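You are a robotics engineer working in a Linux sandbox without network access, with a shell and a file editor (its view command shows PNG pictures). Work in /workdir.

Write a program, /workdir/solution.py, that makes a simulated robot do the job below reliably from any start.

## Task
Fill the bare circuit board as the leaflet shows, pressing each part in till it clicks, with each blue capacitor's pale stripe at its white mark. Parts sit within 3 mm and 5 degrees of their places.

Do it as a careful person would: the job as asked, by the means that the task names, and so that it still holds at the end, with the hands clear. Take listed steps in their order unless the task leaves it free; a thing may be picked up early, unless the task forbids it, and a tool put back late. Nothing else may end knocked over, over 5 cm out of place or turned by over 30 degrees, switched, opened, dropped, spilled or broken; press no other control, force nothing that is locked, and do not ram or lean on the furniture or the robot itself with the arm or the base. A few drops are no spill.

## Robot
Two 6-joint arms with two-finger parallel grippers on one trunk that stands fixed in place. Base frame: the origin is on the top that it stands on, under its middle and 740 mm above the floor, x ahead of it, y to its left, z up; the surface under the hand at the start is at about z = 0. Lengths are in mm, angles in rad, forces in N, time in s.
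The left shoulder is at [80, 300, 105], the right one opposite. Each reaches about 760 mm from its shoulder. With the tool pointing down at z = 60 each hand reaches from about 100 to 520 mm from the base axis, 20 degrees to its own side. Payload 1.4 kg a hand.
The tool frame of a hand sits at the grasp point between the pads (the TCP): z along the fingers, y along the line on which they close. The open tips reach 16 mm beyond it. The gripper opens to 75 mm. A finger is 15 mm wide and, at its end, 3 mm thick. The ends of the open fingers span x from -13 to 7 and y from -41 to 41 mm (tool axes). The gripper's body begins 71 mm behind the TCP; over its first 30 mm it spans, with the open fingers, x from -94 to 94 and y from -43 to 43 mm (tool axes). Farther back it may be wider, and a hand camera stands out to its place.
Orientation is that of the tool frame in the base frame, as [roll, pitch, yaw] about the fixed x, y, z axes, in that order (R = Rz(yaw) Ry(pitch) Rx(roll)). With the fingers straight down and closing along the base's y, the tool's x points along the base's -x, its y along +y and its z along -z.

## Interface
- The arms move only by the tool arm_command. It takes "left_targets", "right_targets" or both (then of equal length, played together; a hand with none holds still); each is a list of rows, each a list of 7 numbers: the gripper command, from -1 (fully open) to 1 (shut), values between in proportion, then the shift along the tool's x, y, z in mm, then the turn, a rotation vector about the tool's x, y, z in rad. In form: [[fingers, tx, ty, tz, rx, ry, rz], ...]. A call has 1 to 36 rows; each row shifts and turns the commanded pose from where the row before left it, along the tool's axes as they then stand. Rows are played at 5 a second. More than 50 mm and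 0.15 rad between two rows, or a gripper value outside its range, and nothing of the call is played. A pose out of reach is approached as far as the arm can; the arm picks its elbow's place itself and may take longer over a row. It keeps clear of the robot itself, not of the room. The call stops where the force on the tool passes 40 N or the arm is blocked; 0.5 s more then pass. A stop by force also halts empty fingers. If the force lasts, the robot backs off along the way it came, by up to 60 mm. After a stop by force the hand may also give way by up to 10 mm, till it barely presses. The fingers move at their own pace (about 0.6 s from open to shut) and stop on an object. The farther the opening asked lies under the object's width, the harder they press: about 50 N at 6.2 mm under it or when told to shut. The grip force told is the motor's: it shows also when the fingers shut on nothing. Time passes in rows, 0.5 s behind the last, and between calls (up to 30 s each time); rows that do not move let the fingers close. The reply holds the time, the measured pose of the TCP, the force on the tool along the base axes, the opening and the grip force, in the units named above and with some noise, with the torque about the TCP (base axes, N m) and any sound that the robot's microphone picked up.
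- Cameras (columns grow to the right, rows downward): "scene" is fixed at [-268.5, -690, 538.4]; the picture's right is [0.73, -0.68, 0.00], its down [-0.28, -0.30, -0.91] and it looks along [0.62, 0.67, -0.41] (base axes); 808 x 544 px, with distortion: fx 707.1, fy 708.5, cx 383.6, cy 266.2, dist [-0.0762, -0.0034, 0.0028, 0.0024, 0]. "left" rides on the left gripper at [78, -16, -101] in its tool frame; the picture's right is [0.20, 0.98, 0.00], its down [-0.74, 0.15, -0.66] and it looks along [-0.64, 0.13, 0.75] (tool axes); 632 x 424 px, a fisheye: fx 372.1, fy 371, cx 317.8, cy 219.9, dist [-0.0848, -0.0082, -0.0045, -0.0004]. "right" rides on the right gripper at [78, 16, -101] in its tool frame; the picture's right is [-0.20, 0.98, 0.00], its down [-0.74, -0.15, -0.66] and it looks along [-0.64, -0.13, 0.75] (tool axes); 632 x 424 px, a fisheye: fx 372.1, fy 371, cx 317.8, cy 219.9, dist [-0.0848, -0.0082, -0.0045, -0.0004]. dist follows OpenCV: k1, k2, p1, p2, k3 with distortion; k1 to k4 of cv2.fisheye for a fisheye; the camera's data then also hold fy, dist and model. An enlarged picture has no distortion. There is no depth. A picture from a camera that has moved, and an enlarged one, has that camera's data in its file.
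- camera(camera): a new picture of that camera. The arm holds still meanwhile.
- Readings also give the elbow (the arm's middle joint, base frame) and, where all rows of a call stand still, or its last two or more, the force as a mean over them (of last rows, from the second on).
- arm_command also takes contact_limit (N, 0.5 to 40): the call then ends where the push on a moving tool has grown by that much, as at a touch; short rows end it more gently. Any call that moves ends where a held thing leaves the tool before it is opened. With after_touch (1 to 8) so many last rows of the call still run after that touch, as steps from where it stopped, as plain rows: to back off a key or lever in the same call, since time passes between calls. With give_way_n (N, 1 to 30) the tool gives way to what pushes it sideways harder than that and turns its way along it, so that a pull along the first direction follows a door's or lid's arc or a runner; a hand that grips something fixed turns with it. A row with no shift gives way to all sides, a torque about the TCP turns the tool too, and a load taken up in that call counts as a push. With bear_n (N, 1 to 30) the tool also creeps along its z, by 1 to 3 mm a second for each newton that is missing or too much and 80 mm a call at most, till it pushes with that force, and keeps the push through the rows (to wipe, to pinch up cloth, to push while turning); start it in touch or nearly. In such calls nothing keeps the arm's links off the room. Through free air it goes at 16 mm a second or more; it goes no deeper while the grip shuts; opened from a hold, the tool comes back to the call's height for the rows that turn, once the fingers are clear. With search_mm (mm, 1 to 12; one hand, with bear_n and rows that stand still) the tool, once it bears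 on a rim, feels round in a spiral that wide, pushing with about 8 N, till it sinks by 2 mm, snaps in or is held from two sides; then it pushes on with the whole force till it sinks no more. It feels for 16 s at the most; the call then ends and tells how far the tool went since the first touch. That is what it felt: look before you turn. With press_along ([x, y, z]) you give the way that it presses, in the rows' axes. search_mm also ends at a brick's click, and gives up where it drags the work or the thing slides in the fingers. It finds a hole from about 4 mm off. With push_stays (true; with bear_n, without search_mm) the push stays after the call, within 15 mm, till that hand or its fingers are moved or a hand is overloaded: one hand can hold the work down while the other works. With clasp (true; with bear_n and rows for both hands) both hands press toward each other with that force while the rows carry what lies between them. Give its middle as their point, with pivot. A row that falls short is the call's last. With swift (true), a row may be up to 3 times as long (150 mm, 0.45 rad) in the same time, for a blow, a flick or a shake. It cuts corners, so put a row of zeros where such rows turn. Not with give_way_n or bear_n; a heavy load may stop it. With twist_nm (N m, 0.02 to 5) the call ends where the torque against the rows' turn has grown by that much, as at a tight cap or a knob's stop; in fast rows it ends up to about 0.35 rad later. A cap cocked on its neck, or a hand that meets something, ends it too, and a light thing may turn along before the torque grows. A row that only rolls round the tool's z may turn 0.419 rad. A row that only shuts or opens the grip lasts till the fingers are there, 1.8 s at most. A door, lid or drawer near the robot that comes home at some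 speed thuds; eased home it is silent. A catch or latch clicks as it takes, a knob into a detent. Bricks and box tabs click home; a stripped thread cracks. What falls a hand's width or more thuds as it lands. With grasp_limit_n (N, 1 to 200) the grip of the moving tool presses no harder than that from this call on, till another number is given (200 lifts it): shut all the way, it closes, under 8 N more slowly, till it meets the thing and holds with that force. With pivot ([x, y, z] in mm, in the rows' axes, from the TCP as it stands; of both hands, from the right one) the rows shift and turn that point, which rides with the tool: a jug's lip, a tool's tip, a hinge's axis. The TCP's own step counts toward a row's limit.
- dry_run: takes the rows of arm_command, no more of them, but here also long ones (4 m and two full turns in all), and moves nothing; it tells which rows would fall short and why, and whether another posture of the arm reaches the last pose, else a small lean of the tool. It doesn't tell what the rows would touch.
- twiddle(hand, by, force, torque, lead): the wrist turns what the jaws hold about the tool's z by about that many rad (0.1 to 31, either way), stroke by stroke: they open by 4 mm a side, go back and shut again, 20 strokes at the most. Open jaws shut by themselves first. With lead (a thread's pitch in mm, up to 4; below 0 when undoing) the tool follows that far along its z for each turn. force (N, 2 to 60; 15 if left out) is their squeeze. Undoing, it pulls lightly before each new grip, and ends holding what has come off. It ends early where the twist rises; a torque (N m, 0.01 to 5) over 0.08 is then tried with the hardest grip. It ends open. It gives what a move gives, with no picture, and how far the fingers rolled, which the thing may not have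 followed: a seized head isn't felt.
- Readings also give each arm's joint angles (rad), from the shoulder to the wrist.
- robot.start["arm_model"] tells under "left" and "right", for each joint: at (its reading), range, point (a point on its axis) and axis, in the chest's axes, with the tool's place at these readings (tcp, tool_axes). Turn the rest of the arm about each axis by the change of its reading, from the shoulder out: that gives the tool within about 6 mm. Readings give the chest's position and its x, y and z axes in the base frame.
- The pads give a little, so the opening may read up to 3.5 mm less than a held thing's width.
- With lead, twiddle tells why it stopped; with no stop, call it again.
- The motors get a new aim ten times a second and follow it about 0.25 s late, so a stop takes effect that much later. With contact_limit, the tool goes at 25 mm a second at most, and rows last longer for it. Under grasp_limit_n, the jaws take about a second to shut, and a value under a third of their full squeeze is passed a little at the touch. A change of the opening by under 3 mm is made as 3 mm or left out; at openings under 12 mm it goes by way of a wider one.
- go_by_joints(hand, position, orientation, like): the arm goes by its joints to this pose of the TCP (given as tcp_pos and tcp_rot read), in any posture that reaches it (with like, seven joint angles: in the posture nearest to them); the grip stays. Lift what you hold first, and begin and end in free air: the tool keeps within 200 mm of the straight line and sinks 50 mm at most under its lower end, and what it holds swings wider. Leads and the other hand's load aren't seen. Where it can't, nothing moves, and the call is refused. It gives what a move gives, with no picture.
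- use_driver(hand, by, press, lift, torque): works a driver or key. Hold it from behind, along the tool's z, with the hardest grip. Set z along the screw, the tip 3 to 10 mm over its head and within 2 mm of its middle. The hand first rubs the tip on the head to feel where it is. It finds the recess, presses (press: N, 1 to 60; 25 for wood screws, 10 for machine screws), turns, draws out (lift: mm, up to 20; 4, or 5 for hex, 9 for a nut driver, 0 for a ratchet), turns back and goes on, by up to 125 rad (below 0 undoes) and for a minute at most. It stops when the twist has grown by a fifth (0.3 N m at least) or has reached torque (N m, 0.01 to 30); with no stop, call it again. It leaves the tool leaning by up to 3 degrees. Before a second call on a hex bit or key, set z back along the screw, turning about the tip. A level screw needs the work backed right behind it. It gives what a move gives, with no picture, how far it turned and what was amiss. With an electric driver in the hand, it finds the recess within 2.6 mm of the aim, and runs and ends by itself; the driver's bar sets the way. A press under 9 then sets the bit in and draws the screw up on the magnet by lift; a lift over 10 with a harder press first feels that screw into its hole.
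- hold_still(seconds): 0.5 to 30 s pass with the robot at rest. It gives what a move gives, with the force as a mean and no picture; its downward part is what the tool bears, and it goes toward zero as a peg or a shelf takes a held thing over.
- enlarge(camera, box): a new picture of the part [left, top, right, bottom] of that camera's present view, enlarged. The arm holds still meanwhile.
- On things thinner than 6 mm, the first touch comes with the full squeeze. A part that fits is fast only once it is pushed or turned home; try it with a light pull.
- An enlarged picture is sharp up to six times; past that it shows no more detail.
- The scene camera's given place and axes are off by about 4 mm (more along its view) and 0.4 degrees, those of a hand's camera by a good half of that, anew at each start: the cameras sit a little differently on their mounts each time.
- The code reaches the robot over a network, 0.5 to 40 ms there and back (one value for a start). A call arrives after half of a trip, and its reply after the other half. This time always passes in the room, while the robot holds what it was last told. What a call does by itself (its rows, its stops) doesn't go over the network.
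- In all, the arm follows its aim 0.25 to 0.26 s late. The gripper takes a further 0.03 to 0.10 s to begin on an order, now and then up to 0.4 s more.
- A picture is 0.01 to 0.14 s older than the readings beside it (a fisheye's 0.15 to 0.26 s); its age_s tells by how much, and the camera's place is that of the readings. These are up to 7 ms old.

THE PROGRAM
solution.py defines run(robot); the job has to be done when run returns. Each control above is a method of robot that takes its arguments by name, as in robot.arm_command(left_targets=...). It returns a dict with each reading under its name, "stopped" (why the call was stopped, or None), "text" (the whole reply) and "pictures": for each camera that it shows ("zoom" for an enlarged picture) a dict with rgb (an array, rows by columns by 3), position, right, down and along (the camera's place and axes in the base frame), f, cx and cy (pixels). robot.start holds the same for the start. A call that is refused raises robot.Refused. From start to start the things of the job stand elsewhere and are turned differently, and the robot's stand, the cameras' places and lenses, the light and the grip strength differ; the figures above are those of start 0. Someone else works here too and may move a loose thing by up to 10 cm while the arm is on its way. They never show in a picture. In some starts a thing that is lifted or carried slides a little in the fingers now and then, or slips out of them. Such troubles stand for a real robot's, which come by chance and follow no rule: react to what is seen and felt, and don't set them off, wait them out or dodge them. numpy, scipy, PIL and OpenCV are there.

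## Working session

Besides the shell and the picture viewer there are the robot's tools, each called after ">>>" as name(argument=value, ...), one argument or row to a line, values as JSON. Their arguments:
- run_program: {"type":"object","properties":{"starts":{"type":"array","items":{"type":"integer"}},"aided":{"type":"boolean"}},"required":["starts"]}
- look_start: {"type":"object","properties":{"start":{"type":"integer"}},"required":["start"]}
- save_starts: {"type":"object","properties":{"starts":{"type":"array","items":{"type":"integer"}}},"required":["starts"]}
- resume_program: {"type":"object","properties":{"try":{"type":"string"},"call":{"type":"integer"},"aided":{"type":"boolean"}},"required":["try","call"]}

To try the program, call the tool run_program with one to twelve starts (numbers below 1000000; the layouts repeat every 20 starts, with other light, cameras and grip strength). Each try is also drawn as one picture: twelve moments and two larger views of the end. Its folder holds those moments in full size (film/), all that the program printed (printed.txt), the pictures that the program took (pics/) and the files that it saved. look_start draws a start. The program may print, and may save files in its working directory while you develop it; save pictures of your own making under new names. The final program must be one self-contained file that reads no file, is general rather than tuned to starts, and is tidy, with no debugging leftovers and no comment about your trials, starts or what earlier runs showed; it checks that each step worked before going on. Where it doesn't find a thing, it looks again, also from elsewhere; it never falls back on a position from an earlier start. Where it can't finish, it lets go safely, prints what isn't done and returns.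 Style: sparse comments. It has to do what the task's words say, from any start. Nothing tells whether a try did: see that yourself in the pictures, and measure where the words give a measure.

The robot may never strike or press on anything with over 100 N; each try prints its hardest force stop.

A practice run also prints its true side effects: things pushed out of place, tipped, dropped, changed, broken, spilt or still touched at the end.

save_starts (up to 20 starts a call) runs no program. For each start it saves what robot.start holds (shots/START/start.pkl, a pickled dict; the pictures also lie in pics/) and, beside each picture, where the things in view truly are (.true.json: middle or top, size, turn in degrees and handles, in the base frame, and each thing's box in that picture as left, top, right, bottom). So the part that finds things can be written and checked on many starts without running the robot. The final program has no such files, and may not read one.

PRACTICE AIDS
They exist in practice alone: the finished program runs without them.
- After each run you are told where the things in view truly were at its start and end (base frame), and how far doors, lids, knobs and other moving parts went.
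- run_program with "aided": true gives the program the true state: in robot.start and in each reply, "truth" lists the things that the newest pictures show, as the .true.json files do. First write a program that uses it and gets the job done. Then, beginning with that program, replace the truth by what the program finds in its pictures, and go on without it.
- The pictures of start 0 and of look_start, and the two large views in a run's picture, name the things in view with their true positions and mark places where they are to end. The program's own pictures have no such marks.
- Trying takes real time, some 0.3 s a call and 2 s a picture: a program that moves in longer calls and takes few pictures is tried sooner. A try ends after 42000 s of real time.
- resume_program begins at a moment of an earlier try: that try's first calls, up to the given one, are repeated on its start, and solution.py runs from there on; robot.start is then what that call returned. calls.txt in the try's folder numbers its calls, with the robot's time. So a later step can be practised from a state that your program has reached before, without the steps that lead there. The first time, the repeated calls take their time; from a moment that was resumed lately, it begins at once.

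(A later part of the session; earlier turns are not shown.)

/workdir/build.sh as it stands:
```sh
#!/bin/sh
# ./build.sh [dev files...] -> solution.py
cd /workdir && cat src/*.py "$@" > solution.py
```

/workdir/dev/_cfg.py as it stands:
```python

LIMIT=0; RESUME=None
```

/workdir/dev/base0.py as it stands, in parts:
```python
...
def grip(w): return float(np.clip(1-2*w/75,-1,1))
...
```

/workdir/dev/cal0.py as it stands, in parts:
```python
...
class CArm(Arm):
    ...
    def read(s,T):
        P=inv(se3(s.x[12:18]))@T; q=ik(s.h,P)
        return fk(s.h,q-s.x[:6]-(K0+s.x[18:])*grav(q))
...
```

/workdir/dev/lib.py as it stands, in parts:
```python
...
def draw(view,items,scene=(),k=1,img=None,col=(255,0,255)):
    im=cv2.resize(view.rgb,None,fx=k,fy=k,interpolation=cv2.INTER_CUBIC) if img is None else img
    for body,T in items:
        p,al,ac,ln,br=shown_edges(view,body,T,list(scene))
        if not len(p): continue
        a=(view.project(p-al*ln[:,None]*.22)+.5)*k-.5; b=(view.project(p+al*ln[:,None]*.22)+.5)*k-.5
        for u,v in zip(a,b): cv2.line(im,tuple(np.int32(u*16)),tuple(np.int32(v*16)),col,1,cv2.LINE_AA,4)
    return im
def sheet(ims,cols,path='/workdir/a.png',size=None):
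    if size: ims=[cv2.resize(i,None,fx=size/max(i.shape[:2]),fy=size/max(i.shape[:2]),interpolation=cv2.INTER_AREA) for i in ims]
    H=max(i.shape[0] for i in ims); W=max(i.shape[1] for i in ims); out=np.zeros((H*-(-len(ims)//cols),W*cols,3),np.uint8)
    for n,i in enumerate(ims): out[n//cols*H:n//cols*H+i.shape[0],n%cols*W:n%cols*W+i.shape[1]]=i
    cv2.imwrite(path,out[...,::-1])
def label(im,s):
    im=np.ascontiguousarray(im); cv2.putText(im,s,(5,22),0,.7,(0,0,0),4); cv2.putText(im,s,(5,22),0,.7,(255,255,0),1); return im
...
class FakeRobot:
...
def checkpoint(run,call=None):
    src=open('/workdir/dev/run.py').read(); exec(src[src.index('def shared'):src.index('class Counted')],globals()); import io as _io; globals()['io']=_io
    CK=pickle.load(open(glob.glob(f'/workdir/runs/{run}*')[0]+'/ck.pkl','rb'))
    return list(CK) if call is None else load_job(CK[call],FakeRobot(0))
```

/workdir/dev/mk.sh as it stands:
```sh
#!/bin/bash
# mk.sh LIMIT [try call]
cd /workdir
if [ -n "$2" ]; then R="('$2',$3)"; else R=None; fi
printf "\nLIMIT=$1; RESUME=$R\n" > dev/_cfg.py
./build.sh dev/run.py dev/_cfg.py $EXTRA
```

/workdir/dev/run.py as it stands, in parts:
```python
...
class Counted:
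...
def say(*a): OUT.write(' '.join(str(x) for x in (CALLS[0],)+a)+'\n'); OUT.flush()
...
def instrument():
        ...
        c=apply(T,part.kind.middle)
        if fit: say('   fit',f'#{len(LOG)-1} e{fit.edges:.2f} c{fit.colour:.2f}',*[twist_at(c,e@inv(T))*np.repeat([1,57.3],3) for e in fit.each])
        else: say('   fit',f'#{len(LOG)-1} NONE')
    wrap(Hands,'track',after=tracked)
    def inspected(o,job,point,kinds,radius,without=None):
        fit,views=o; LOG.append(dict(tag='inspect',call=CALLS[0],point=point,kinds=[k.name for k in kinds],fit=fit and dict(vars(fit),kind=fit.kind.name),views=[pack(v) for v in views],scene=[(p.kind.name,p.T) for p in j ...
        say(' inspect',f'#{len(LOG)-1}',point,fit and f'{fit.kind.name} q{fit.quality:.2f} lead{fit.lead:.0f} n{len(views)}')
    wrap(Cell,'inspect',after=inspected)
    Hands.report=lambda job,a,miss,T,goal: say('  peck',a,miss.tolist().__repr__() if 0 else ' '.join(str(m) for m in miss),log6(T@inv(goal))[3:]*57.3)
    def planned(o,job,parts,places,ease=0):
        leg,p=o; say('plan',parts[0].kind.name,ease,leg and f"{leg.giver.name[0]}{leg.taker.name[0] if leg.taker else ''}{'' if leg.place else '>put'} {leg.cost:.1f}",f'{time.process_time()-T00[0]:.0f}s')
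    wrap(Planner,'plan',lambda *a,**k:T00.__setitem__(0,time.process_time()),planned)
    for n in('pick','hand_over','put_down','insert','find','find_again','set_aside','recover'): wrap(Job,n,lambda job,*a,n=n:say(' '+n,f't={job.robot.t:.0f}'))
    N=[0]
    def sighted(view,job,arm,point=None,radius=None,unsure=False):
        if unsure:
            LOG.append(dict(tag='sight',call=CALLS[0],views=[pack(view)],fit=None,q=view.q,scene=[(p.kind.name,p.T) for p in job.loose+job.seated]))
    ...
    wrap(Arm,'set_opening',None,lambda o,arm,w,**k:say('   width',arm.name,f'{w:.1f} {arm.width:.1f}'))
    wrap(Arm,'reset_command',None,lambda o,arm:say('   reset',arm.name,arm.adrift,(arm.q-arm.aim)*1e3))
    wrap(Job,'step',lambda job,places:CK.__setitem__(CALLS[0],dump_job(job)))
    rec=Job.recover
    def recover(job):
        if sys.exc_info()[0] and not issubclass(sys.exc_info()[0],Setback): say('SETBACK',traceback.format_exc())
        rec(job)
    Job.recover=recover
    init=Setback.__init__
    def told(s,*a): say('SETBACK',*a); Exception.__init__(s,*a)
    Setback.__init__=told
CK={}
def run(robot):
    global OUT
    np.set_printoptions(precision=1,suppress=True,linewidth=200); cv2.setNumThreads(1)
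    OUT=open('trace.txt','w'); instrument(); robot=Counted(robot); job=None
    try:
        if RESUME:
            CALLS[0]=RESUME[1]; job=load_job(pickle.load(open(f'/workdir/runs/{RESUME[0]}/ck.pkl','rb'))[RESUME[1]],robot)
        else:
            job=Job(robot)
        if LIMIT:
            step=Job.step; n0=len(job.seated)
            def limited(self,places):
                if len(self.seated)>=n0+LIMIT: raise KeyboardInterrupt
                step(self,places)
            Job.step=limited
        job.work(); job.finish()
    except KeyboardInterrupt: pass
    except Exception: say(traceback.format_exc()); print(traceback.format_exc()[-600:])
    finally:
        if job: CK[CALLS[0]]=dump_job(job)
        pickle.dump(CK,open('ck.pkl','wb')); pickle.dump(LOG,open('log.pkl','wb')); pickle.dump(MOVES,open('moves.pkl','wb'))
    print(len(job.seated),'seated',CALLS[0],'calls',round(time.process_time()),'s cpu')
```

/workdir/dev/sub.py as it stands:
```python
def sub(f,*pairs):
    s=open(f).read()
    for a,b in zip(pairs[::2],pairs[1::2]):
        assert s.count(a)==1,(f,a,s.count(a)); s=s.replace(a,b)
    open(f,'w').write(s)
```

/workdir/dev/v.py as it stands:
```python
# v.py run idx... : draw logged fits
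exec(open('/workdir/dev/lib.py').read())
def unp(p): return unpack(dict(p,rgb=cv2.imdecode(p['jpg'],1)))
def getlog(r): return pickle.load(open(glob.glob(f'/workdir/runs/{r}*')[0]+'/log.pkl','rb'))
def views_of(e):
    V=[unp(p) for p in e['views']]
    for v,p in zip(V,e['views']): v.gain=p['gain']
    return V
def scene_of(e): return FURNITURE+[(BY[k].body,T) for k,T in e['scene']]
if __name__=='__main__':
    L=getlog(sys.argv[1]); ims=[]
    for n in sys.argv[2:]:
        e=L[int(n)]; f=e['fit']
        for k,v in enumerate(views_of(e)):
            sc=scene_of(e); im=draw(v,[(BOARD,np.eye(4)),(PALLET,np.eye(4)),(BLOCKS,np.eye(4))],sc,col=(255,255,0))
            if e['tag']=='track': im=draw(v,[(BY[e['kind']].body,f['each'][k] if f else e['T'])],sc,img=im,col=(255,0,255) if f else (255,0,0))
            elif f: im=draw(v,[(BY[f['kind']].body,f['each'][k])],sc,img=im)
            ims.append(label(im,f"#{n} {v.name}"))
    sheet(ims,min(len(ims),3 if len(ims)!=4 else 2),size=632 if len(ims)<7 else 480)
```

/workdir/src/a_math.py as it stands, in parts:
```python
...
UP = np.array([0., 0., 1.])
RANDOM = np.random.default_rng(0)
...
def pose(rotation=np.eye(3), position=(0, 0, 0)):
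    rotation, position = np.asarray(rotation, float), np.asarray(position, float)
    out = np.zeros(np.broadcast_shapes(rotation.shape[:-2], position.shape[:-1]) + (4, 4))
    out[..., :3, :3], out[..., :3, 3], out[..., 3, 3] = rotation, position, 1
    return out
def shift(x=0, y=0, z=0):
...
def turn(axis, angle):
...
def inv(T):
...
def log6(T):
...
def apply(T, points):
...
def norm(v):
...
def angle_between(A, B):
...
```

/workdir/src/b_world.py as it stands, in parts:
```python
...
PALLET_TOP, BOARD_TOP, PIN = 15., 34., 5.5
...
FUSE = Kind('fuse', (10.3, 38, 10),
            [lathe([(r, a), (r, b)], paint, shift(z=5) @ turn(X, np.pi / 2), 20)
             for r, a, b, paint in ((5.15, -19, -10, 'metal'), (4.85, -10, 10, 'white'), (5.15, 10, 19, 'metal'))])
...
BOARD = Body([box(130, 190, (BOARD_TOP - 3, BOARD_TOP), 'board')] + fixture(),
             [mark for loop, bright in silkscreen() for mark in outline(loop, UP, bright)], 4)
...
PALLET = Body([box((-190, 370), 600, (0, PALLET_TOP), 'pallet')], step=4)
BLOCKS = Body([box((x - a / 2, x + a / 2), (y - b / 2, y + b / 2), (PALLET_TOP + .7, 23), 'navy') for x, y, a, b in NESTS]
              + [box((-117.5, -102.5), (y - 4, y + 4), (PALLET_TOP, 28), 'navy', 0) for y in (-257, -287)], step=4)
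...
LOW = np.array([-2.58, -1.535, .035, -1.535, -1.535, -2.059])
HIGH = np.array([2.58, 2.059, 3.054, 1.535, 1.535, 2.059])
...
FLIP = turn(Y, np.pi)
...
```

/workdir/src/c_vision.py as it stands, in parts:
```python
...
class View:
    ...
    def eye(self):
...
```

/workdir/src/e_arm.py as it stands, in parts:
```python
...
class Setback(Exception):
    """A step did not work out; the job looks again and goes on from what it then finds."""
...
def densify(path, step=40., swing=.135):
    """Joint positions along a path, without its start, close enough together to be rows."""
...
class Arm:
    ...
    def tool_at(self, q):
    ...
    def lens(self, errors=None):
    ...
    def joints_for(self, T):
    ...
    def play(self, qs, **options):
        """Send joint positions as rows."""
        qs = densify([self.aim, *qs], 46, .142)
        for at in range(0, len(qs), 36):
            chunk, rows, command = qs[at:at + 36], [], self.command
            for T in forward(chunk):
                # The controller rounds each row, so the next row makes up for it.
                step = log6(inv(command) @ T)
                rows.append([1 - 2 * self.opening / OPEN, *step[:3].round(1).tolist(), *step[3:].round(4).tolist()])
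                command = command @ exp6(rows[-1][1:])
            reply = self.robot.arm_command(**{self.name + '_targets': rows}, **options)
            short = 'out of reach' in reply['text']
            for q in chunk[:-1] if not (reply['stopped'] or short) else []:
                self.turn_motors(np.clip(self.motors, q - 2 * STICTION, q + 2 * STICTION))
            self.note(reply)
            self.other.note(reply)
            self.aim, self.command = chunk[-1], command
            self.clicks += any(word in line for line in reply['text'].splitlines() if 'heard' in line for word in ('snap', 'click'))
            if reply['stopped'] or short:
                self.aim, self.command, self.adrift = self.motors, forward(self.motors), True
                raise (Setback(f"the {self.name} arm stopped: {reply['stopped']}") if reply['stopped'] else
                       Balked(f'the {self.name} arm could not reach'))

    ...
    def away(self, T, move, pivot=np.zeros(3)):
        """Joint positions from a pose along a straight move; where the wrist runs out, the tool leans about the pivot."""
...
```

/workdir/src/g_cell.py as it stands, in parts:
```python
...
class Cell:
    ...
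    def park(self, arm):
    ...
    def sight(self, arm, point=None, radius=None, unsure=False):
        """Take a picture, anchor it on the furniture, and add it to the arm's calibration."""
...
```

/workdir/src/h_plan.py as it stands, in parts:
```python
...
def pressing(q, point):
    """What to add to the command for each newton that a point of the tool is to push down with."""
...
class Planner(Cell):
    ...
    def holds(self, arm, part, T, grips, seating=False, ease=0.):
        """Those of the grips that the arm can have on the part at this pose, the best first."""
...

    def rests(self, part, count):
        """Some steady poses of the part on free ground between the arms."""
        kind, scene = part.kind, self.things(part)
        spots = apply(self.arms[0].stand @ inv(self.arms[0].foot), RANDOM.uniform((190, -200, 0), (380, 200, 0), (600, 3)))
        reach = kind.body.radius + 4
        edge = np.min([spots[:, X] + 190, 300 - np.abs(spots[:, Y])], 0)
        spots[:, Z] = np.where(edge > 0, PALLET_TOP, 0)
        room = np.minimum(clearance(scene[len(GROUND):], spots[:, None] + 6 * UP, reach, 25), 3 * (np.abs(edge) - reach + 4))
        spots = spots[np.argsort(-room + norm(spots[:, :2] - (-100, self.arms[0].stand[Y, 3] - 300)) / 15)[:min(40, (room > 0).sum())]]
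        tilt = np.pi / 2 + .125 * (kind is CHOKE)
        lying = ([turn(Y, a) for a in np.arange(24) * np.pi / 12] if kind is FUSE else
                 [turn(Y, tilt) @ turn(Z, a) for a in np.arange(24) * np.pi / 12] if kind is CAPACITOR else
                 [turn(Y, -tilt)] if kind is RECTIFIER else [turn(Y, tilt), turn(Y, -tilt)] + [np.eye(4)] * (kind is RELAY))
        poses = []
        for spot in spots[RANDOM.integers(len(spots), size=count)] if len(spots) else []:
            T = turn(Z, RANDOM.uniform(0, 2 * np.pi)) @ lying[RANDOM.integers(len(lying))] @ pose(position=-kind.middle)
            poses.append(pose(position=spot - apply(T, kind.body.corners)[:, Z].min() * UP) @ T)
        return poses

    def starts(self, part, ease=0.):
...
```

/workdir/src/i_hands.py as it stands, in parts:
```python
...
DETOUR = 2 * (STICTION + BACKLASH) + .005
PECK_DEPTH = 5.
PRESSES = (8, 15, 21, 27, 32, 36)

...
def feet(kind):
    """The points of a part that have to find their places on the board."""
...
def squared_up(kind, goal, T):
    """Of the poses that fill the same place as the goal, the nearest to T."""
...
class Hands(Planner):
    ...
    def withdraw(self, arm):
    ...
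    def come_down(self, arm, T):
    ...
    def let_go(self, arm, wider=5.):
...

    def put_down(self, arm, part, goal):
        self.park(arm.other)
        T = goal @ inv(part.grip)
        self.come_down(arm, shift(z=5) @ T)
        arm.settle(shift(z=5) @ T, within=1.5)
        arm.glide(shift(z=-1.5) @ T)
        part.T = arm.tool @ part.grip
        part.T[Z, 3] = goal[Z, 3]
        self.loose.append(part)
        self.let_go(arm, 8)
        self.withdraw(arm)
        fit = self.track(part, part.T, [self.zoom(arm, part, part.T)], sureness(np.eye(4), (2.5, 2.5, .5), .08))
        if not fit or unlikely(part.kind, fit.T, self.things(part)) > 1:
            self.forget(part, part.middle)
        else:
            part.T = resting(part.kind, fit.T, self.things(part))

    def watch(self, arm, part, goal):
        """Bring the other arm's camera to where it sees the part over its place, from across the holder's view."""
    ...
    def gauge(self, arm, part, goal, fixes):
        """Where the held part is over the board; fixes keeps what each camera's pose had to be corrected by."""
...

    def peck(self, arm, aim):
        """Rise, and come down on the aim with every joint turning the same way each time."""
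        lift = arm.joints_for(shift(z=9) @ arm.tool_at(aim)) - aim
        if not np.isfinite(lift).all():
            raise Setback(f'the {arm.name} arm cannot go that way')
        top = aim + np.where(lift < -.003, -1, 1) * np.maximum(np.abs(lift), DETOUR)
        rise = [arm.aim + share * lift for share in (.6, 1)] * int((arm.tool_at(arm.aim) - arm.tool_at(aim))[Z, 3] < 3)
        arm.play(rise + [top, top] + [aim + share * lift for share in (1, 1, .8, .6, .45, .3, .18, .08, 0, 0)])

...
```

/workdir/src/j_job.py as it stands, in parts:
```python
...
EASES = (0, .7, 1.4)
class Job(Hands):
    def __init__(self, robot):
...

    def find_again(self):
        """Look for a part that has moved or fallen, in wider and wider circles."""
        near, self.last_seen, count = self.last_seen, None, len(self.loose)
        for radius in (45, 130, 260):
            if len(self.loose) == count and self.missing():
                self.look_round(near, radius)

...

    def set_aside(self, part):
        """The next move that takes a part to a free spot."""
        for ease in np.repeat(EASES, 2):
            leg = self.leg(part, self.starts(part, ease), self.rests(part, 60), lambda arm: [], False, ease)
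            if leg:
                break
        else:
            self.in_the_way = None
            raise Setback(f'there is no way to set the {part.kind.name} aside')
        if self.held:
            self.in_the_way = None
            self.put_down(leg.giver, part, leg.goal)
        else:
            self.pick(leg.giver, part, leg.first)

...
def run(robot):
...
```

```bash
cd /workdir && awk '$1>=560 && $1<=568' runs/023_start3/trace.txt | grep -E 'peck|press' | cut -c1-120; echo; awk '/plan film/{f=1} f' runs/025_start23/trace.txt | grep -E 'peck|SETBACK|snap|plan|press|sight' | cut -c1-100 | head -42; grep -c 'did not find' runs/025*/trace.txt; grep SETBACK runs/025*/trace.txt | cut -d' ' -f2- | sort | uniq -c
```

```text
560   peck 5 [0.6 0.2 5.1] [-0.1  0.2  5.1] [-0.   0.5  2.1]
563   peck 6 [-0.5  0.2  4.2] [0.  0.2 4.1] [-0.2 -0.2 -1.5]
564    press [  9.1 -13.5 -70.1  24.5  -5.1  -2.5] [-1.5 -0.6  7.6] [-3.4 23.4 35.9]
565    press [ 11.2 -46.4 -93.6  39.9 -13.2  -4.5] [-1.  -0.2 15.6] [-3.8 23.7 33.7]
566    press [   9.6  -72.  -112.    53.6  -17.    -6.3] [-1.9  0.5 20.3] [-3.9 23.8 30.2]
567    press [  5.5  26.9 -57.1  47.1  -9.8  -5. ] [-3.3  0.5 -1.5] [-2.7 23.7 33. ]

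398 plan film capacitor 0 rl 2.3 1s
412 plan film capacitor 0.7 rl 1.8 0s
425 plan film capacitor 0.7 l 0.9 0s
429    sight #57 left [ 0.3  0.5  0.2  0.   0.  -0. ] [0.3 0.4 0.1]
430    sight #58 right [ 0.6 -0.1  0.6 -0.  -0.   0.1] [ 0.5 -0.1  0.5]
433   peck 0 [1.7 1.4 6.8] [1.9 1.4 6.9] [-0.  -0.7  0.5]
436   peck 1 [-0.1  1.5  6.5] [-0.3  1.5  6.7] [-0.6 -0.1 -0.4]
439   peck 2 [-0.1 -1.5  5.8] [-0.2 -1.5  6. ] [-0.4 -0.  -0.4]
442   peck 3 [-0.  -1.6  5.7] [-0.2 -1.6  5.7] [-0.2  0.  -0.4]
445   peck 4 [-0.1 -1.5  5.7] [-0.2 -1.5  5.8] [-0.2  0.  -0.2]
448   peck 5 [-0.1 -1.6  6.3] [-0.2 -1.6  6.5] [-0.6 -0.3 -0.3]
451   peck 6 [-0.2 -1.5  6.5] [-0.1 -1.5  6.7] [-0.5 -0.   0.1]
454   peck 7 [-0.   3.1  6.1] [0.4 3.1 5.7] [1.2 0.4 1.3]
457   peck 8 [0.9 1.4 5.8] [0.9 1.4 5.7] [ 0.1 -0.2  0.1]
460   peck 9 [-0.   2.   5.8] [-0.   2.   5.7] [ 0.2 -0.2 -0.1]
463   peck 10 [-0.2  0.2  5.5] [-0.1  0.2  5.2] [0.6 0.5 0. ]
466   peck 11 [-0.1 -0.   5.3] [-0.2 -0.   5.5] [-0.4 -0.1 -0.5]
469   peck 12 [-0.1 -0.1  5.4] [-0.2 -0.1  5.6] [-0.4 -0.1 -0.4]
472   peck 13 [-0.2  0.2  5.7] [-0.1  0.2  5.4] [0.8 0.4 0.1]
472 SETBACK the film capacitor did not find its holes
476 plan film capacitor 0.7 l 0.9 0s
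481    sight #74 left [-0.4 -0.  -0.1  0.1 -0.   0.1] [-0.3 -0.  -0.1]
482    sight #75 right [-1.1  1.1  0.4  0.   0.   0.3] [-1.1  0.9  0.4]
485   peck 0 [1.7 2.1 6.8] [1.9 2.1 7. ] [-0.7 -0.6  0.6]
488   peck 1 [-0.1  1.4  5.8] [-0.1  1.4  5.8] [ 0.   0.4 -0.1]
491   peck 2 [-0.1  1.3  5.7] [-0.1  1.3  5.8] [-0.2  0.1 -0.1]
494   peck 3 [-0.1  1.3  5.4] [0.  1.3 5.6] [-0.7 -0.   0.4]
497   peck 4 [-0.1  1.3  6.2] [-0.1  1.3  5.8] [ 1.  -0.2 -0.1]
500   peck 5 [-0.   1.   5.6] [-0.   1.   5.7] [-0.2 -0.3  0. ]
503   peck 6 [-0.   0.9  5.6] [-0.1  0.9  5.7] [-0.1  0.4 -0.1]
506   peck 7 [-0.1  0.8  5.3] [-0.   0.8  5.3] [-0.   0.4  0.1]
509   peck 8 [-0.1  0.7  5.3] [-0.   0.7  5.3] [ 0.1 -0.2  0. ]
512   peck 9 [-0.1  0.7  5.7] [-0.1  0.7  5.3] [ 0.9 -0.2 -0.1]
515   peck 10 [-0.   0.5  5.2] [-0.   0.5  5.4] [-0.5 -0.3 -0.1]
518   peck 11 [-0.1  0.6  5.4] [-0.   0.6  5.4] [0.  0.3 0.2]
521   peck 12 [-0.1  0.5  5.5] [-0.1  0.5  5.3] [ 0.5  0.1 -0. ]
524   peck 13 [-0.1  0.5  5.5] [-0.1  0.5  5.3] [ 0.5  0.1 -0.1]
524 SETBACK the film capacitor did not find its holes
528 plan film capacitor 0.7 l 0.9 0s
533    sight #91 left [-0.3  0.2  0.   0.1 -0.1 -0. ] [-0.3  0.2  0. ]
534    sight #92 right [-0.7 -0.2  0.1 -0.1 -0.3 -0.2] [-0.6 -0.1  0.1]
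537   peck 0 [1.4 1.7 6.8] [2.1 1.8 6.7] [ 0.2 -0.4  1.9]
runs/025_start23/trace.txt:13
runs/025_start41/trace.txt:13
runs/025_start44/trace.txt:10
     36 SETBACK the film capacitor did not find its holes
      1 SETBACK the film capacitor has shifted in the fingers
      1 SETBACK the left arm could not reach
      1 SETBACK the left arm has no free way
      1 SETBACK the right arm could not reach
    294 SETBACK there is no way to set the film capacitor aside
```

View /workdir/runs/025_start23/film.png

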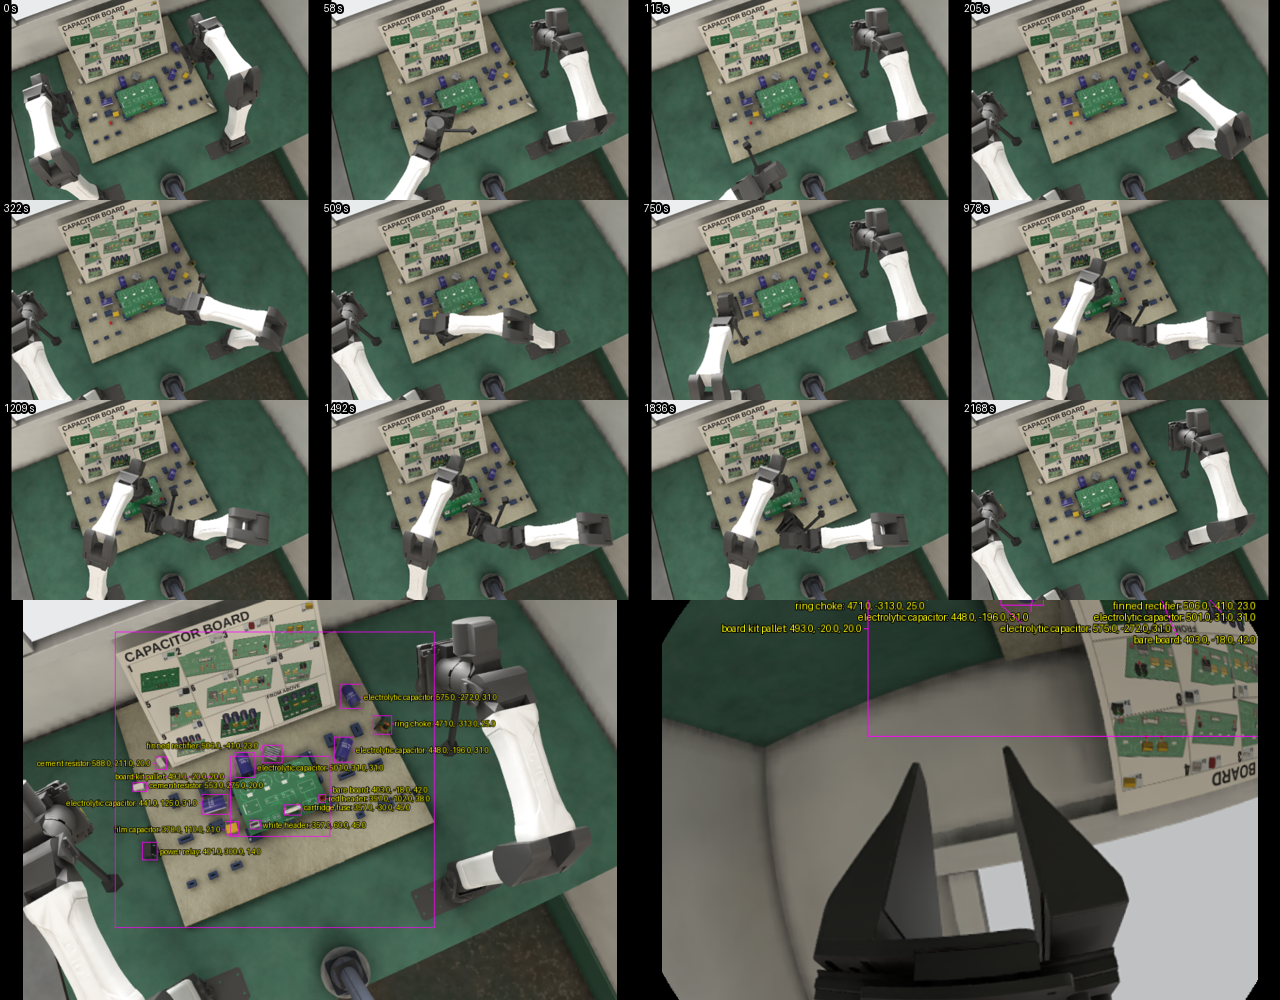

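```bash
cd /workdir && awk '$1>=520' runs/025_start23/trace.txt | grep -E 'SETBACK|snap|heard|sight|OFF|peck (12|13)' | grep -v aside | cut -c1-110 | head -50
```

```text
521   peck 12 [-0.1  0.5  5.5] [-0.1  0.5  5.3] [ 0.5  0.1 -0. ]
522    OFF left [  7.3  -2.3 -17.4  40.5  13.5   0.9]
524   peck 13 [-0.1  0.5  5.5] [-0.1  0.5  5.3] [ 0.5  0.1 -0.1]
524 SETBACK the film capacitor did not find its holes
526    OFF left [  7.3  -2.8 -17.4  40.5  13.5   0.9]
533    sight #91 left [-0.3  0.2  0.   0.1 -0.1 -0. ] [-0.3  0.2  0. ]
534    sight #92 right [-0.7 -0.2  0.1 -0.1 -0.3 -0.2] [-0.6 -0.1  0.1]
547    OFF left [  7.    0.2 -21.5  36.1  14.2   8.3]
553    OFF left [  8.2  -2.3 -19.7  39.5  16.9   6.4]
556    OFF left [  9.1  -0.1 -23.9  44.7  18.5   7.2]
559    OFF left [  9.3  -1.1 -22.6  45.4  19.    8.2]
562    OFF left [  9.3  -2.5 -16.2  38.8  21.1  10.2]
565    OFF left [  9.3  -1.4 -18.3  42.4  22.9  12.1]
568    OFF left [  8.9  -0.3 -21.2  45.6  24.1   9.7]
571    OFF left [  9.3  -4.  -13.9  39.9  24.1  10. ]
573   peck 12 [0.1 0.5 5.2] [-0.   0.5  5.2] [ 0.  -0.5 -0.4]
574    OFF left [  8.8  -3.2 -15.6  44.4  25.5  11. ]
576   peck 13 [-0.   0.4  5.2] [0.1 0.4 5.1] [0.3 0.4 0.3]
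576 SETBACK the film capacitor did not find its holes
578    OFF left [  8.8  -3.7 -15.6  44.4  25.5  11. ]
588    sight #109 left [-0.  0.  0.  0.  0.  0.] [-0.  0.  0.]
589    sight #110 right [-2.1  0.3 -0.3 -0.1 -2.7 -0.2] [-2.   0.3 -0.3]
628   peck 12 [0.1 0.4 5. ] [-0.   0.4  5.1] [-0.3 -0.2 -0.3]
631   peck 13 [-0.   0.5  5.3] [-0.1  0.5  5.2] [ 0.3  0.1 -0.2]
631 SETBACK the film capacitor did not find its holes
640    sight #126 left [ 0.1  0.2 -0.2  0.  -0.   0.1] [ 0.1  0.2 -0.1]
641    sight #127 right [-0.4 -0.1  0.9  0.1 -0.1  0. ] [-0.3 -0.1  0.6]
651    OFF left [  5.1   6.4 -33.8  36.6   5.5   2.1]
666    OFF left [  7.3   2.5 -25.6  42.9  14.7  -2.2]
669    OFF left [  7.3  -0.7 -22.2  43.8  18.7  -1.2]
672    OFF left [  7.7  -6.7 -13.   38.   21.1  -1.4]
675    OFF left [  8.4  -5.9 -13.9  42.1  24.9  -2.7]
680   peck 12 [-0.1  0.9  5.5] [-0.1  0.9  5.5] [ 0.2 -0.2  0.1]
681    OFF left [  8.3  -3.2 -15.2  43.1  27.   -2.9]
683   peck 13 [-0.1  0.5  5.2] [-0.2  0.5  5.3] [-0.3  0.2 -0.2]
683 SETBACK the film capacitor did not find its holes
685    OFF left [  8.3  -3.6 -15.2  43.1  27.   -3.9]
695    sight #144 left [-0.3 -0.2 -0.   0.  -0.   0. ] [-0.2 -0.2 -0. ]
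696    sight #145 right [-0.1 -0.6  0.   0.  -0.  -0.1] [-0.1 -0.5  0. ]
735   peck 12 [-0.1  1.4  5.9] [-0.1  1.4  5.9] [ 0.   0.2 -0.1]
738   peck 13 [-0.1  0.8  5.5] [-0.2  0.8  6. ] [-1.5 -0.2 -0.2]
738 SETBACK the film capacitor did not find its holes
747    sight #161 left [-0.5 -0.2 -0.2  0.  -0.1 -0.1] [-0.5 -0.2 -0.2]
748    sight #162 right [-1.   1.3  0.1 -0.   0.   0.2] [-0.9  1.2  0.1]
770    OFF left [  7.3   0.7 -23.3  42.4  18.   -1.2]
776    OFF left [  7.3  -4.8 -13.3  35.9  23.2  -1.8]
779    OFF left [  8.4  -4.2 -14.2  39.1  20.7  -2.2]
782    OFF left [  9.3  -6.8 -10.   37.9  21.7  -0.5]
785    OFF left [  9.3  -5.6 -12.1  41.5  22.6  -1.3]
787   peck 12 [-0.1  0.8  5.4] [-0.   0.8  5.1] [ 0.8 -0.3  0.2]
```

```bash
cd /workdir && cat > dev/t.py <<'EOF'
exec(open('/workdir/dev/v.py').read().split("if __name__")[0])
L=getlog('025_start23'); ims=[]
S=[n for n,e in enumerate(L) if e['tag']=='sight']
print([(n,L[n]['call']) for n in S])
for n in (57,92,110,127,S[-3],S[-1]):
    e=L[n]; v=views_of(e)[0]; im=draw(v,[(BOARD,np.eye(4)),(PALLET,np.eye(4)),(BLOCKS,np.eye(4))],scene_of(e),col=(255,255,0)); ims.append(label(im,f'{n} {v.name}'))
sheet(ims,3)
EOF
python dev/t.py; awk '$1>=790' runs/025_start23/trace.txt | grep -E 'sight|SETBACK' | grep -v aside | cut -c1-110
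```

```text
[(24, 254), (25, 255), (36, 322), (37, 323), (47, 379), (48, 380), (57, 429), (58, 430), (74, 481), (75, 482), (91, 533), (92, 534), (109, 588), (110, 589), (126, 640), (127, 641), (144, 695), (145, 696), (161, 747), (162, 748), (224, 937), (225, 938), (241, 989), (242, 990), (259, 1044), (260, 1045), (276, 1096), (277, 1097), (294, 1152), (295, 1153), (311, 1204), (312, 1205)]
790 SETBACK the film capacitor did not find its holes
937    sight #224 left [ 0.1 -1.7 -4.3 -2.4 -0.  -0.4] [ 0.1 -1.7 -4.3]
938    sight #225 right [-0. -0.  0.  0.  0.  0.] [-0. -0.  0.]
980 SETBACK the film capacitor did not find its holes
989    sight #241 left [ 0.4 -1.6 -4.3 -2.4 -0.1 -0.6] [ 0.4 -1.6 -4.3]
990    sight #242 right [-0. -0.  0.  0.  0.  0.] [-0. -0.  0.]
1032 SETBACK the film capacitor did not find its holes
1044    sight #259 left [-0.2  0.1 -0.   0.1  0.   0.1] [-0.2  0.1 -0. ]
1045    sight #260 right [-1.3  0.3 -0.4  0.  -0.   0.1] [-1.2  0.3 -0.3]
1087 SETBACK the film capacitor did not find its holes
1096    sight #276 left [-0.3 -0.   0.1  0.  -0.1 -0.1] [-0.2 -0.   0.1]
1097    sight #277 right [-1.   0.9  0.2  0.   0.   0.2] [-1.   0.8  0.2]
1139 SETBACK the film capacitor did not find its holes
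1152    sight #294 left [-0.2  0.5 -0.1  0.1 -0.1  0. ] [-0.1  0.5 -0.1]
1153    sight #295 right [-0.1  0.   0.2  0.   0.  -0. ] [-0.1  0.   0.2]
1195 SETBACK the film capacitor did not find its holes
1204    sight #311 left [-0.2  0.8 -0.1  0.  -0.   0.1] [-0.2  0.8 -0.1]
1205    sight #312 right [ 0.3  0.8 -0.6 -0.   0.1 -0.1] [ 0.3  0.7 -0.6]
1247 SETBACK the film capacitor did not find its holes
```

```bash
cd /workdir && awk '$1>=784 && $1<=940' runs/025_start23/trace.txt | grep -v -E 'aside|settle' | cut -c1-150 | head -60
```

```text
784    fit #174 e0.61 c0.51 [ 0.   0.   0.   0.1 -0.1  0.1] [ 0.   0.  -0.   0.1 -0.1  0.1]
784   peck 11 [-0.2  0.8  5.5] [-0.1  0.8  5.4] [ 0.2 -0.   0.3]
785    OFF left [  9.3  -5.6 -12.1  41.5  22.6  -1.3]
787    fit #175 e0.62 c0.50 [ 0.  -0.  -0.1  0.6 -0.2  0. ] [ 0.  -0.  -0.1  0.6 -0.2  0. ]
787   peck 12 [-0.1  0.8  5.4] [-0.   0.8  5.1] [ 0.8 -0.3  0.2]
788    OFF left [  7.3   5.2 -30.9  55.4  29.4   1. ]
790    fit #176 e0.61 c0.52 [-0.  -0.   0.  -0.5  0.1 -0.2] [-0.  -0.   0.  -0.5  0.1 -0.2]
790   peck 13 [-0.1  0.6  5.3] [-0.2  0.6  5.3] [ 0.2  0.1 -0.2]
790 SETBACK the film capacitor did not find its holes
790  recover t=1375
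791    width right 34.0 33.9
792    OFF left [  7.3   5.2 -30.9  55.4  29.4   0.3]
792    width left 0.0 9.9
794    fit #177 e0.74 c0.44 [ 0.1 -0.3 -0.4  0.9  0.2 -0.4]
794  recover t=1380
795    width right 34.0 33.9
796    width left 0.0 9.9
797    fit #178 e0.75 c0.49 [-0.  -0.2 -0.2  0.   0.1 -0.1]
797  recover t=1384
798    width right 34.0 33.9
799    width left 0.0 9.9
800    fit #179 e0.75 c0.45 [-0.  -0.  -0.  -0.  -0.  -0.1]
800  recover t=1387
801    width right 34.0 33.9
802    width left 0.0 9.9
803    fit #180 e0.74 c0.49 [ 0. -0. -0. -0.  0.  0.]
803  recover t=1391
804    width right 34.0 33.9
805    width left 0.0 9.9
806    fit #181 e0.74 c0.47 [ 0. -0. -0. -0.  0.  0.]
806  recover t=1394
807    width right 34.0 33.9
808    width left 0.0 9.9
809    fit #182 e0.75 c0.50 [-0.  -0.  -0.  -0.  -0.  -0.1]
809  recover t=1398
810    width right 34.0 33.9
811    width left 0.0 9.9
812    fit #183 e0.75 c0.48 [0.  0.  0.  0.  0.  0.1]
812  recover t=1401
813    width right 34.0 33.9
814    width left 0.0 9.9
815    fit #184 e0.75 c0.47 [ 0. -0. -0. -0.  0.  0.]
815  recover t=1404
816    width right 34.0 33.9
817    width left 0.0 9.9
818    fit #185 e0.74 c0.47 [-0.  0.  0.  0. -0. -0.]
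818  recover t=1408
819    width right 34.0 33.9
820    width left 0.0 9.9
821    fit #186 e0.75 c0.45 [-0. -0. -0. -0. -0. -0.]
821  recover t=1411
822    width right 34.0 33.9
823    width left 0.0 9.9
824    fit #187 e0.75 c0.47 [ 0.  0. -0. -0.  0.  0.]
824  recover t=1415
825    width right 34.0 33.9
826    width left 0.0 9.9
827    fit #188 e0.75 c0.45 [-0.  0.  0.  0. -0.  0.]
827  recover t=1418
828    width right 34.0 33.9
```

```bash
cd /workdir
cat > dev/t.py <<'EOF'
exec(open('dev/sub.py').read())
s=open('src/i_hands.py').read()
a=s.index("    def peck(self, arm, aim):")
s=s[:a]+'''    def misfit(self, arm, part, goal, fixes):
        """The held part's pose, the nearest right pose, and how far its feet are above and beside their places."""
        T = self.gauge(arm, part, goal, fixes)
        goal = squared_up(part.kind, goal, T)
        miss = apply(T, feet(part.kind)) - apply(goal, feet(part.kind))
        self.report(miss, T, goal)
        return T, goal, miss[:, Z].mean(), norm(miss[:, :2]).max()

    def peck(self, arm, aim, height):
        """Rise, and come down on the aim with every joint turning the same way each time."""
        lift = np.array(arm.away(arm.tool_at(aim), 9 * UP) + [aim * np.nan])[1] - aim
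        top = aim + lift * .6 + np.where(lift < -.003, -1, 1) * np.maximum(np.abs(lift), DETOUR)
        rise = [arm.q + share * lift for share in (0, .5, 1, 1.2)] if height < PIN + 3 else []
        arm.play(rise + [top, top] + [aim + share * lift for share in (1.6, 1.5, 1.2, 1, .8, .6, .45, .3, .18, .08, 0, 0)])

    def press(self, arm, part, goal, fixes, clicks):
        """Push straight down, harder and harder, till the part clicks; stop early if its pins stand on the board."""
        start, trim = arm.q, np.zeros(6)
        push = pressing(start, apply(part.grip, feet(part.kind).mean(0)))
        with contextlib.suppress(Setback):
            for force in PRESSES:
                aim = start + force * push + trim
                arm.play([*np.linspace(arm.aim, aim, 6)[1:], aim])
                if arm.clicks > clicks:
                    break
                if force == PRESSES[1]:
                    _, _, height, aside = self.misfit(arm, part, goal, fixes)
                    if aside > (1.5 if height < PIN - 1 or part.kind is FUSE else .4):
                        break
                trim[3:] += .7 * (start - arm.q)[3:]
        arm.play([*np.linspace(arm.aim, arm.q + 2 * push, 8)[1:], arm.q])

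    def drive_home(self, arm, part, goal, fixes):
        """Set the part down lightly, see by how much it misses, and try again till it can be pressed in."""
        kind, clicks, height = part.kind, arm.clicks, PIN + 9
        aim = arm.joints_for(inv(fixes[arm]) @ shift(z=PIN + 1) @ goal @ inv(part.grip))
        for attempt in range(12):
            self.peck(arm, aim, height)
            T, goal, height, aside = self.misfit(arm, part, goal, fixes)
            landed, tool = arm.q, arm.tool
            if arm.clicks > clicks or angle_between(T, goal) < .07 and height < PIN + 1.5 and aside < .8 + .6 * (height < PIN - 1):
                self.press(arm, part, goal, fixes, clicks)
                if arm.clicks > clicks:
                    return goal
            if angle_between(T, goal) > .4 or not len(self.holds(arm, part, goal, part.hold, True, 2)):
                raise Setback(f'the {kind.name} has shifted in the fingers')
            motion = shift(*RANDOM.normal(0, .08 * max(attempt - 4, 0), 2), height) @ goal @ inv(T)
            aim = aim + (arm.joints_for(motion @ tool) - landed) * (1 if attempt < 2 else .75)
            above = (apply(arm.tool_at(aim) @ inv(tool) @ T, feet(kind)) - apply(goal, feet(kind)))[:, Z].mean()
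            aim = arm.joints_for(shift(z=(PIN - PECK_DEPTH if aside < 6 else PIN + 1) - above) @ arm.tool_at(aim))
        raise Setback(f'the {kind.name} did not go into its place')

    def insert(self, arm, part, leg):
        fixes = {}
        self.park(arm.other)
        self.come_down(arm, shift(z=PIN + 10) @ leg.goal @ inv(part.grip))
        for each in [arm, arm.other][:1 + self.watch(arm, part, leg.goal)]:
            view = self.sight(each, unsure=True)
            fixes[each] = view.T @ inv(each.tool @ each.lens())
        part.T, part.place = self.drive_home(arm, part, leg.goal, fixes), leg.place
        self.seated.append(part)
        self.let_go(arm)
        self.withdraw(arm)
        self.park(arm.other)
'''
open('src/i_hands.py','w').write(s)
sub('src/i_hands.py','PRESSES = (8, 15, 21, 27, 32, 36)','PRESSES = (6, 12, 18, 23, 28, 32, 36)')
sub('src/h_plan.py','''    def rests(self, part, count):
        """Some steady poses of the part on free ground between the arms."""''','''    def rests(self, part, count, steady=True):
        """Some poses of the part on free ground between the arms: steady ones, or as it hangs from a hand that points down."""''',
'''        poses = []
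        for spot in spots[RANDOM''','''        if not steady:
            lying = [FLIP @ turn(Y, lean) @ pose(part.grip[:3, :3]) for lean in (-.4, -.2, 0, .2, .4)]
        poses = []
        for spot in spots[RANDOM''')
sub('src/j_job.py','''        for ease in np.repeat(EASES, 2):
            leg = self.leg(part, self.starts(part, ease), self.rests(part, 60), lambda arm: [], False, ease)
''','''        for steady, ease in itertools.product((True, not self.held), EASES):
            leg = self.leg(part, self.starts(part, ease), self.rests(part, 60, steady), lambda arm: [], False, ease)
''')
sub('dev/run.py',"Hands.report=lambda job,a,miss,T,goal: say('  peck',a,miss.tolist().__repr__() if 0 else ' '.join(str(m) for m in miss),log6(T@inv(goal))[3:]*57.3)",
"Hands.report=lambda job,miss,T,goal: say('  peck' if sys._getframe(2).f_code.co_name!='press' else '  probe',' '.join(str(m) for m in miss),log6(T@inv(goal))[3:]*57.3)",
"CK={}\n","CK={}\nimport builtins\ndef print(*a):\n    if str(a[0]).startswith('Not done'): say(*a)\n",
"print(traceback.format_exc()[-600:])","builtins.print(traceback.format_exc()[-600:])","    print(len(job.seated)","    builtins.print(len(job.seated)",
"    init=Setback.__init__\n    def told(s,*a): say('SETBACK',*a); Exception.__init__(s,*a)","    NS=[0]\n    def told(s,*a):\n        say('SETBACK',*a); Exception.__init__(s,*a); NS[0]+=1\n        if NS[0]>14: raise KeyboardInterrupt")
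EOF
python dev/t.py; grep -B3 -A2 -h -E "could not reach|no free way" runs/025*/trace.txt | cut -c1-220; python -c "
exec(open('dev/lib.py').read()); print(checkpoint('025_start44')[:12],checkpoint('025_start41')[:14])"
```

```text
772    sight #154 right [ 0.   1.1 -4.2  2.4 -0.   0.5] [ 0.   1.1 -4.2]
773    sight #155 left [ 0. -0.  0.  0.  0.  0.] [ 0. -0.  0.]
774    ! right None ['right hand out of reach, approached as far as the arm can: row 3 (row 3: joint 4 at its end (1 is at the shoulder); short by 5.0 mm and 0.017 rad)']
774 SETBACK the right arm could not reach
774  recover t=1378
775    width left 34.2 34.0
--
1022    fit #237 e0.71 c0.36 [ 0.1  0.1 -0.2  0.1 -0.1 -0. ]
1022 plan film capacitor 0.7 rl>put 1.6 1s
1022  hand_over t=1696
1022 SETBACK the left arm has no free way
1022  recover t=1696
1023    width left 34.2 34.0
--
1288    width right 0.0 10.0
1289    fit #325 e0.71 c0.38 [-0.   0.   0.  -0.  -0.   0.1]
1290    ! left None ["left hand out of reach, approached as far as the arm can: row 17 (row 17: the arm can't take that pose from this posture; short by 16.0 mm and 0.035 rad)"]
1290 SETBACK the left arm could not reach
1292    reset left False [  0.6  -5.7  -0.7  -0.4 -11.2  -3.5]
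1294    reset right False [  6.6   2.3  -1.    1.8 -11.    2.6]
[210, 265, 281, 300, 317, 338, 360, 373, 393, 415, 430, 450] [205, 215, 247, 264, 273, 291, 305, 324, 333, 346, 367, 377, 392, 443]
```

```bash
cd /workdir && cat > dev/t.py <<'EOF'
exec(open('dev/sub.py').read())
sub('src/i_hands.py','''        lift = np.array(arm.away(arm.tool_at(aim), 9 * UP) + [aim * np.nan])[1] - aim
''','''        lift = 9 * (arm.joints_for(shift(z=1) @ arm.tool_at(aim)) - aim)
''')
sub('src/e_arm.py','''        qs = densify([self.aim, *qs], 46, .142)
''','''        qs = densify([self.aim, *np.clip(qs, LOW - .02, HIGH + .02)], 46, .142)
''')
EOF
python dev/t.py; python - <<'EOF'
exec(open('/workdir/dev/lib.py').read())
s=FakeRobot(0).start
print([np.round(j['range'],3) for j in s['arm_model']['left']['joints']] if 'joints' in s['arm_model']['left'] else s['arm_model']['left'])
EOF
cat > dev/sum.py <<'EOF'
# sum.py run : one line per step, compact
import sys,re,glob
for d in sorted(glob.glob(f'/workdir/runs/{sys.argv[1]}*')):
    out=[];line='';pk=0
    for l in open(d+'/trace.txt'):
        w=l.split()
        if len(w)<2: continue
        if w[1]=='plan':
            name=' '.join(w[2:-4]) if w[-2]!='None' else ' '.join(w[2:-3]); 
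            if not line: line=f'{w[0]} {name}:'
            if w[-2]=='None': line+=' NOPLAN'
        elif w[1] in('pick','hand_over','put_down','insert','find','find_again','set_aside'): line+=' '+w[1][:4]+('2' if w[1]=='find_again' else ''); pk=0
        elif w[1]=='peck': line+='.'
        elif w[1]=='probe': line+='p'+re.findall(r'([-\d.]+) *\]',l)[0]
        elif w[1]=='press': pk+=1; 
        elif w[1]=='SETBACK': line+=f' [{w[0]} {" ".join(w[2:])[:70]}]'
        elif 'heard' in l and 'snap' not in l: line+=f' <{w[0]} {l[l.index("heard"):].strip()[:30]}>'
        elif 'snap' in l: out.append(line+f' snap{pk+1}'); line=''
        elif w[1] in('Not','Traceback'): line+=' '+l.strip()[:60]
    print(d.split('/')[-1]); print('\n'.join('  '+o for o in out+[line] if o and (len(sys.argv)<3 or '[' in o or 'NOPLAN' in o or '<' in o or 'find' in o or o.count('.')>8)))
EOF
dev/mk.sh 0; python -c "import solution"
```

```text
{'at': [0.00698, 0.43843, 0.0, 1.35001, 1.37235, 1.56731, 0.00785], 'range': [[-2.58309, 3.01942], [-1.53589, 2.05949], [0.0, 0.0], [0.03491, 3.05433], [-1.53589, 1.53589], [0.03491, 3.10669], [-2.05949, 2.05949]], 'point': [[60.0, 300.0, -40.9], [80.0, 299.8, 0.0], [80.0, 299.8, 0.0], [192.1, 299.0, 239.1], [444.2, 297.3, 244.8], [482.3, 297.0, 170.0], [442.1, 297.2, 135.5]], 'axis': [[0.0, 0.0, -1.0], [0.007, 1.0, 0.0], [0.0, 0.0, 0.0], [0.007, 1.0, 0.0], [0.007, 1.0, 0.0], [0.9998, -0.007, -0.0192], [0.0192, 0.0033, 0.9998]], 'slides': [False, False, False, False, False, False, False], 'tcp': [395.6, 296.7, 5.3], 'tool_axes': [[-0.9998, -0.0009, 0.0192], [-0.001, 1.0, -0.0033], [-0.0192, -0.0033, -0.9998]]}
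```

```bash
cd /workdir && sed -i 's/np.clip(qs, LOW - .02, HIGH + .02)/np.clip(qs, LOW + .002, HIGH - .002)/' src/e_arm.py && dev/mk.sh 0; python -c "import solution"
```

```text
(no output)
```

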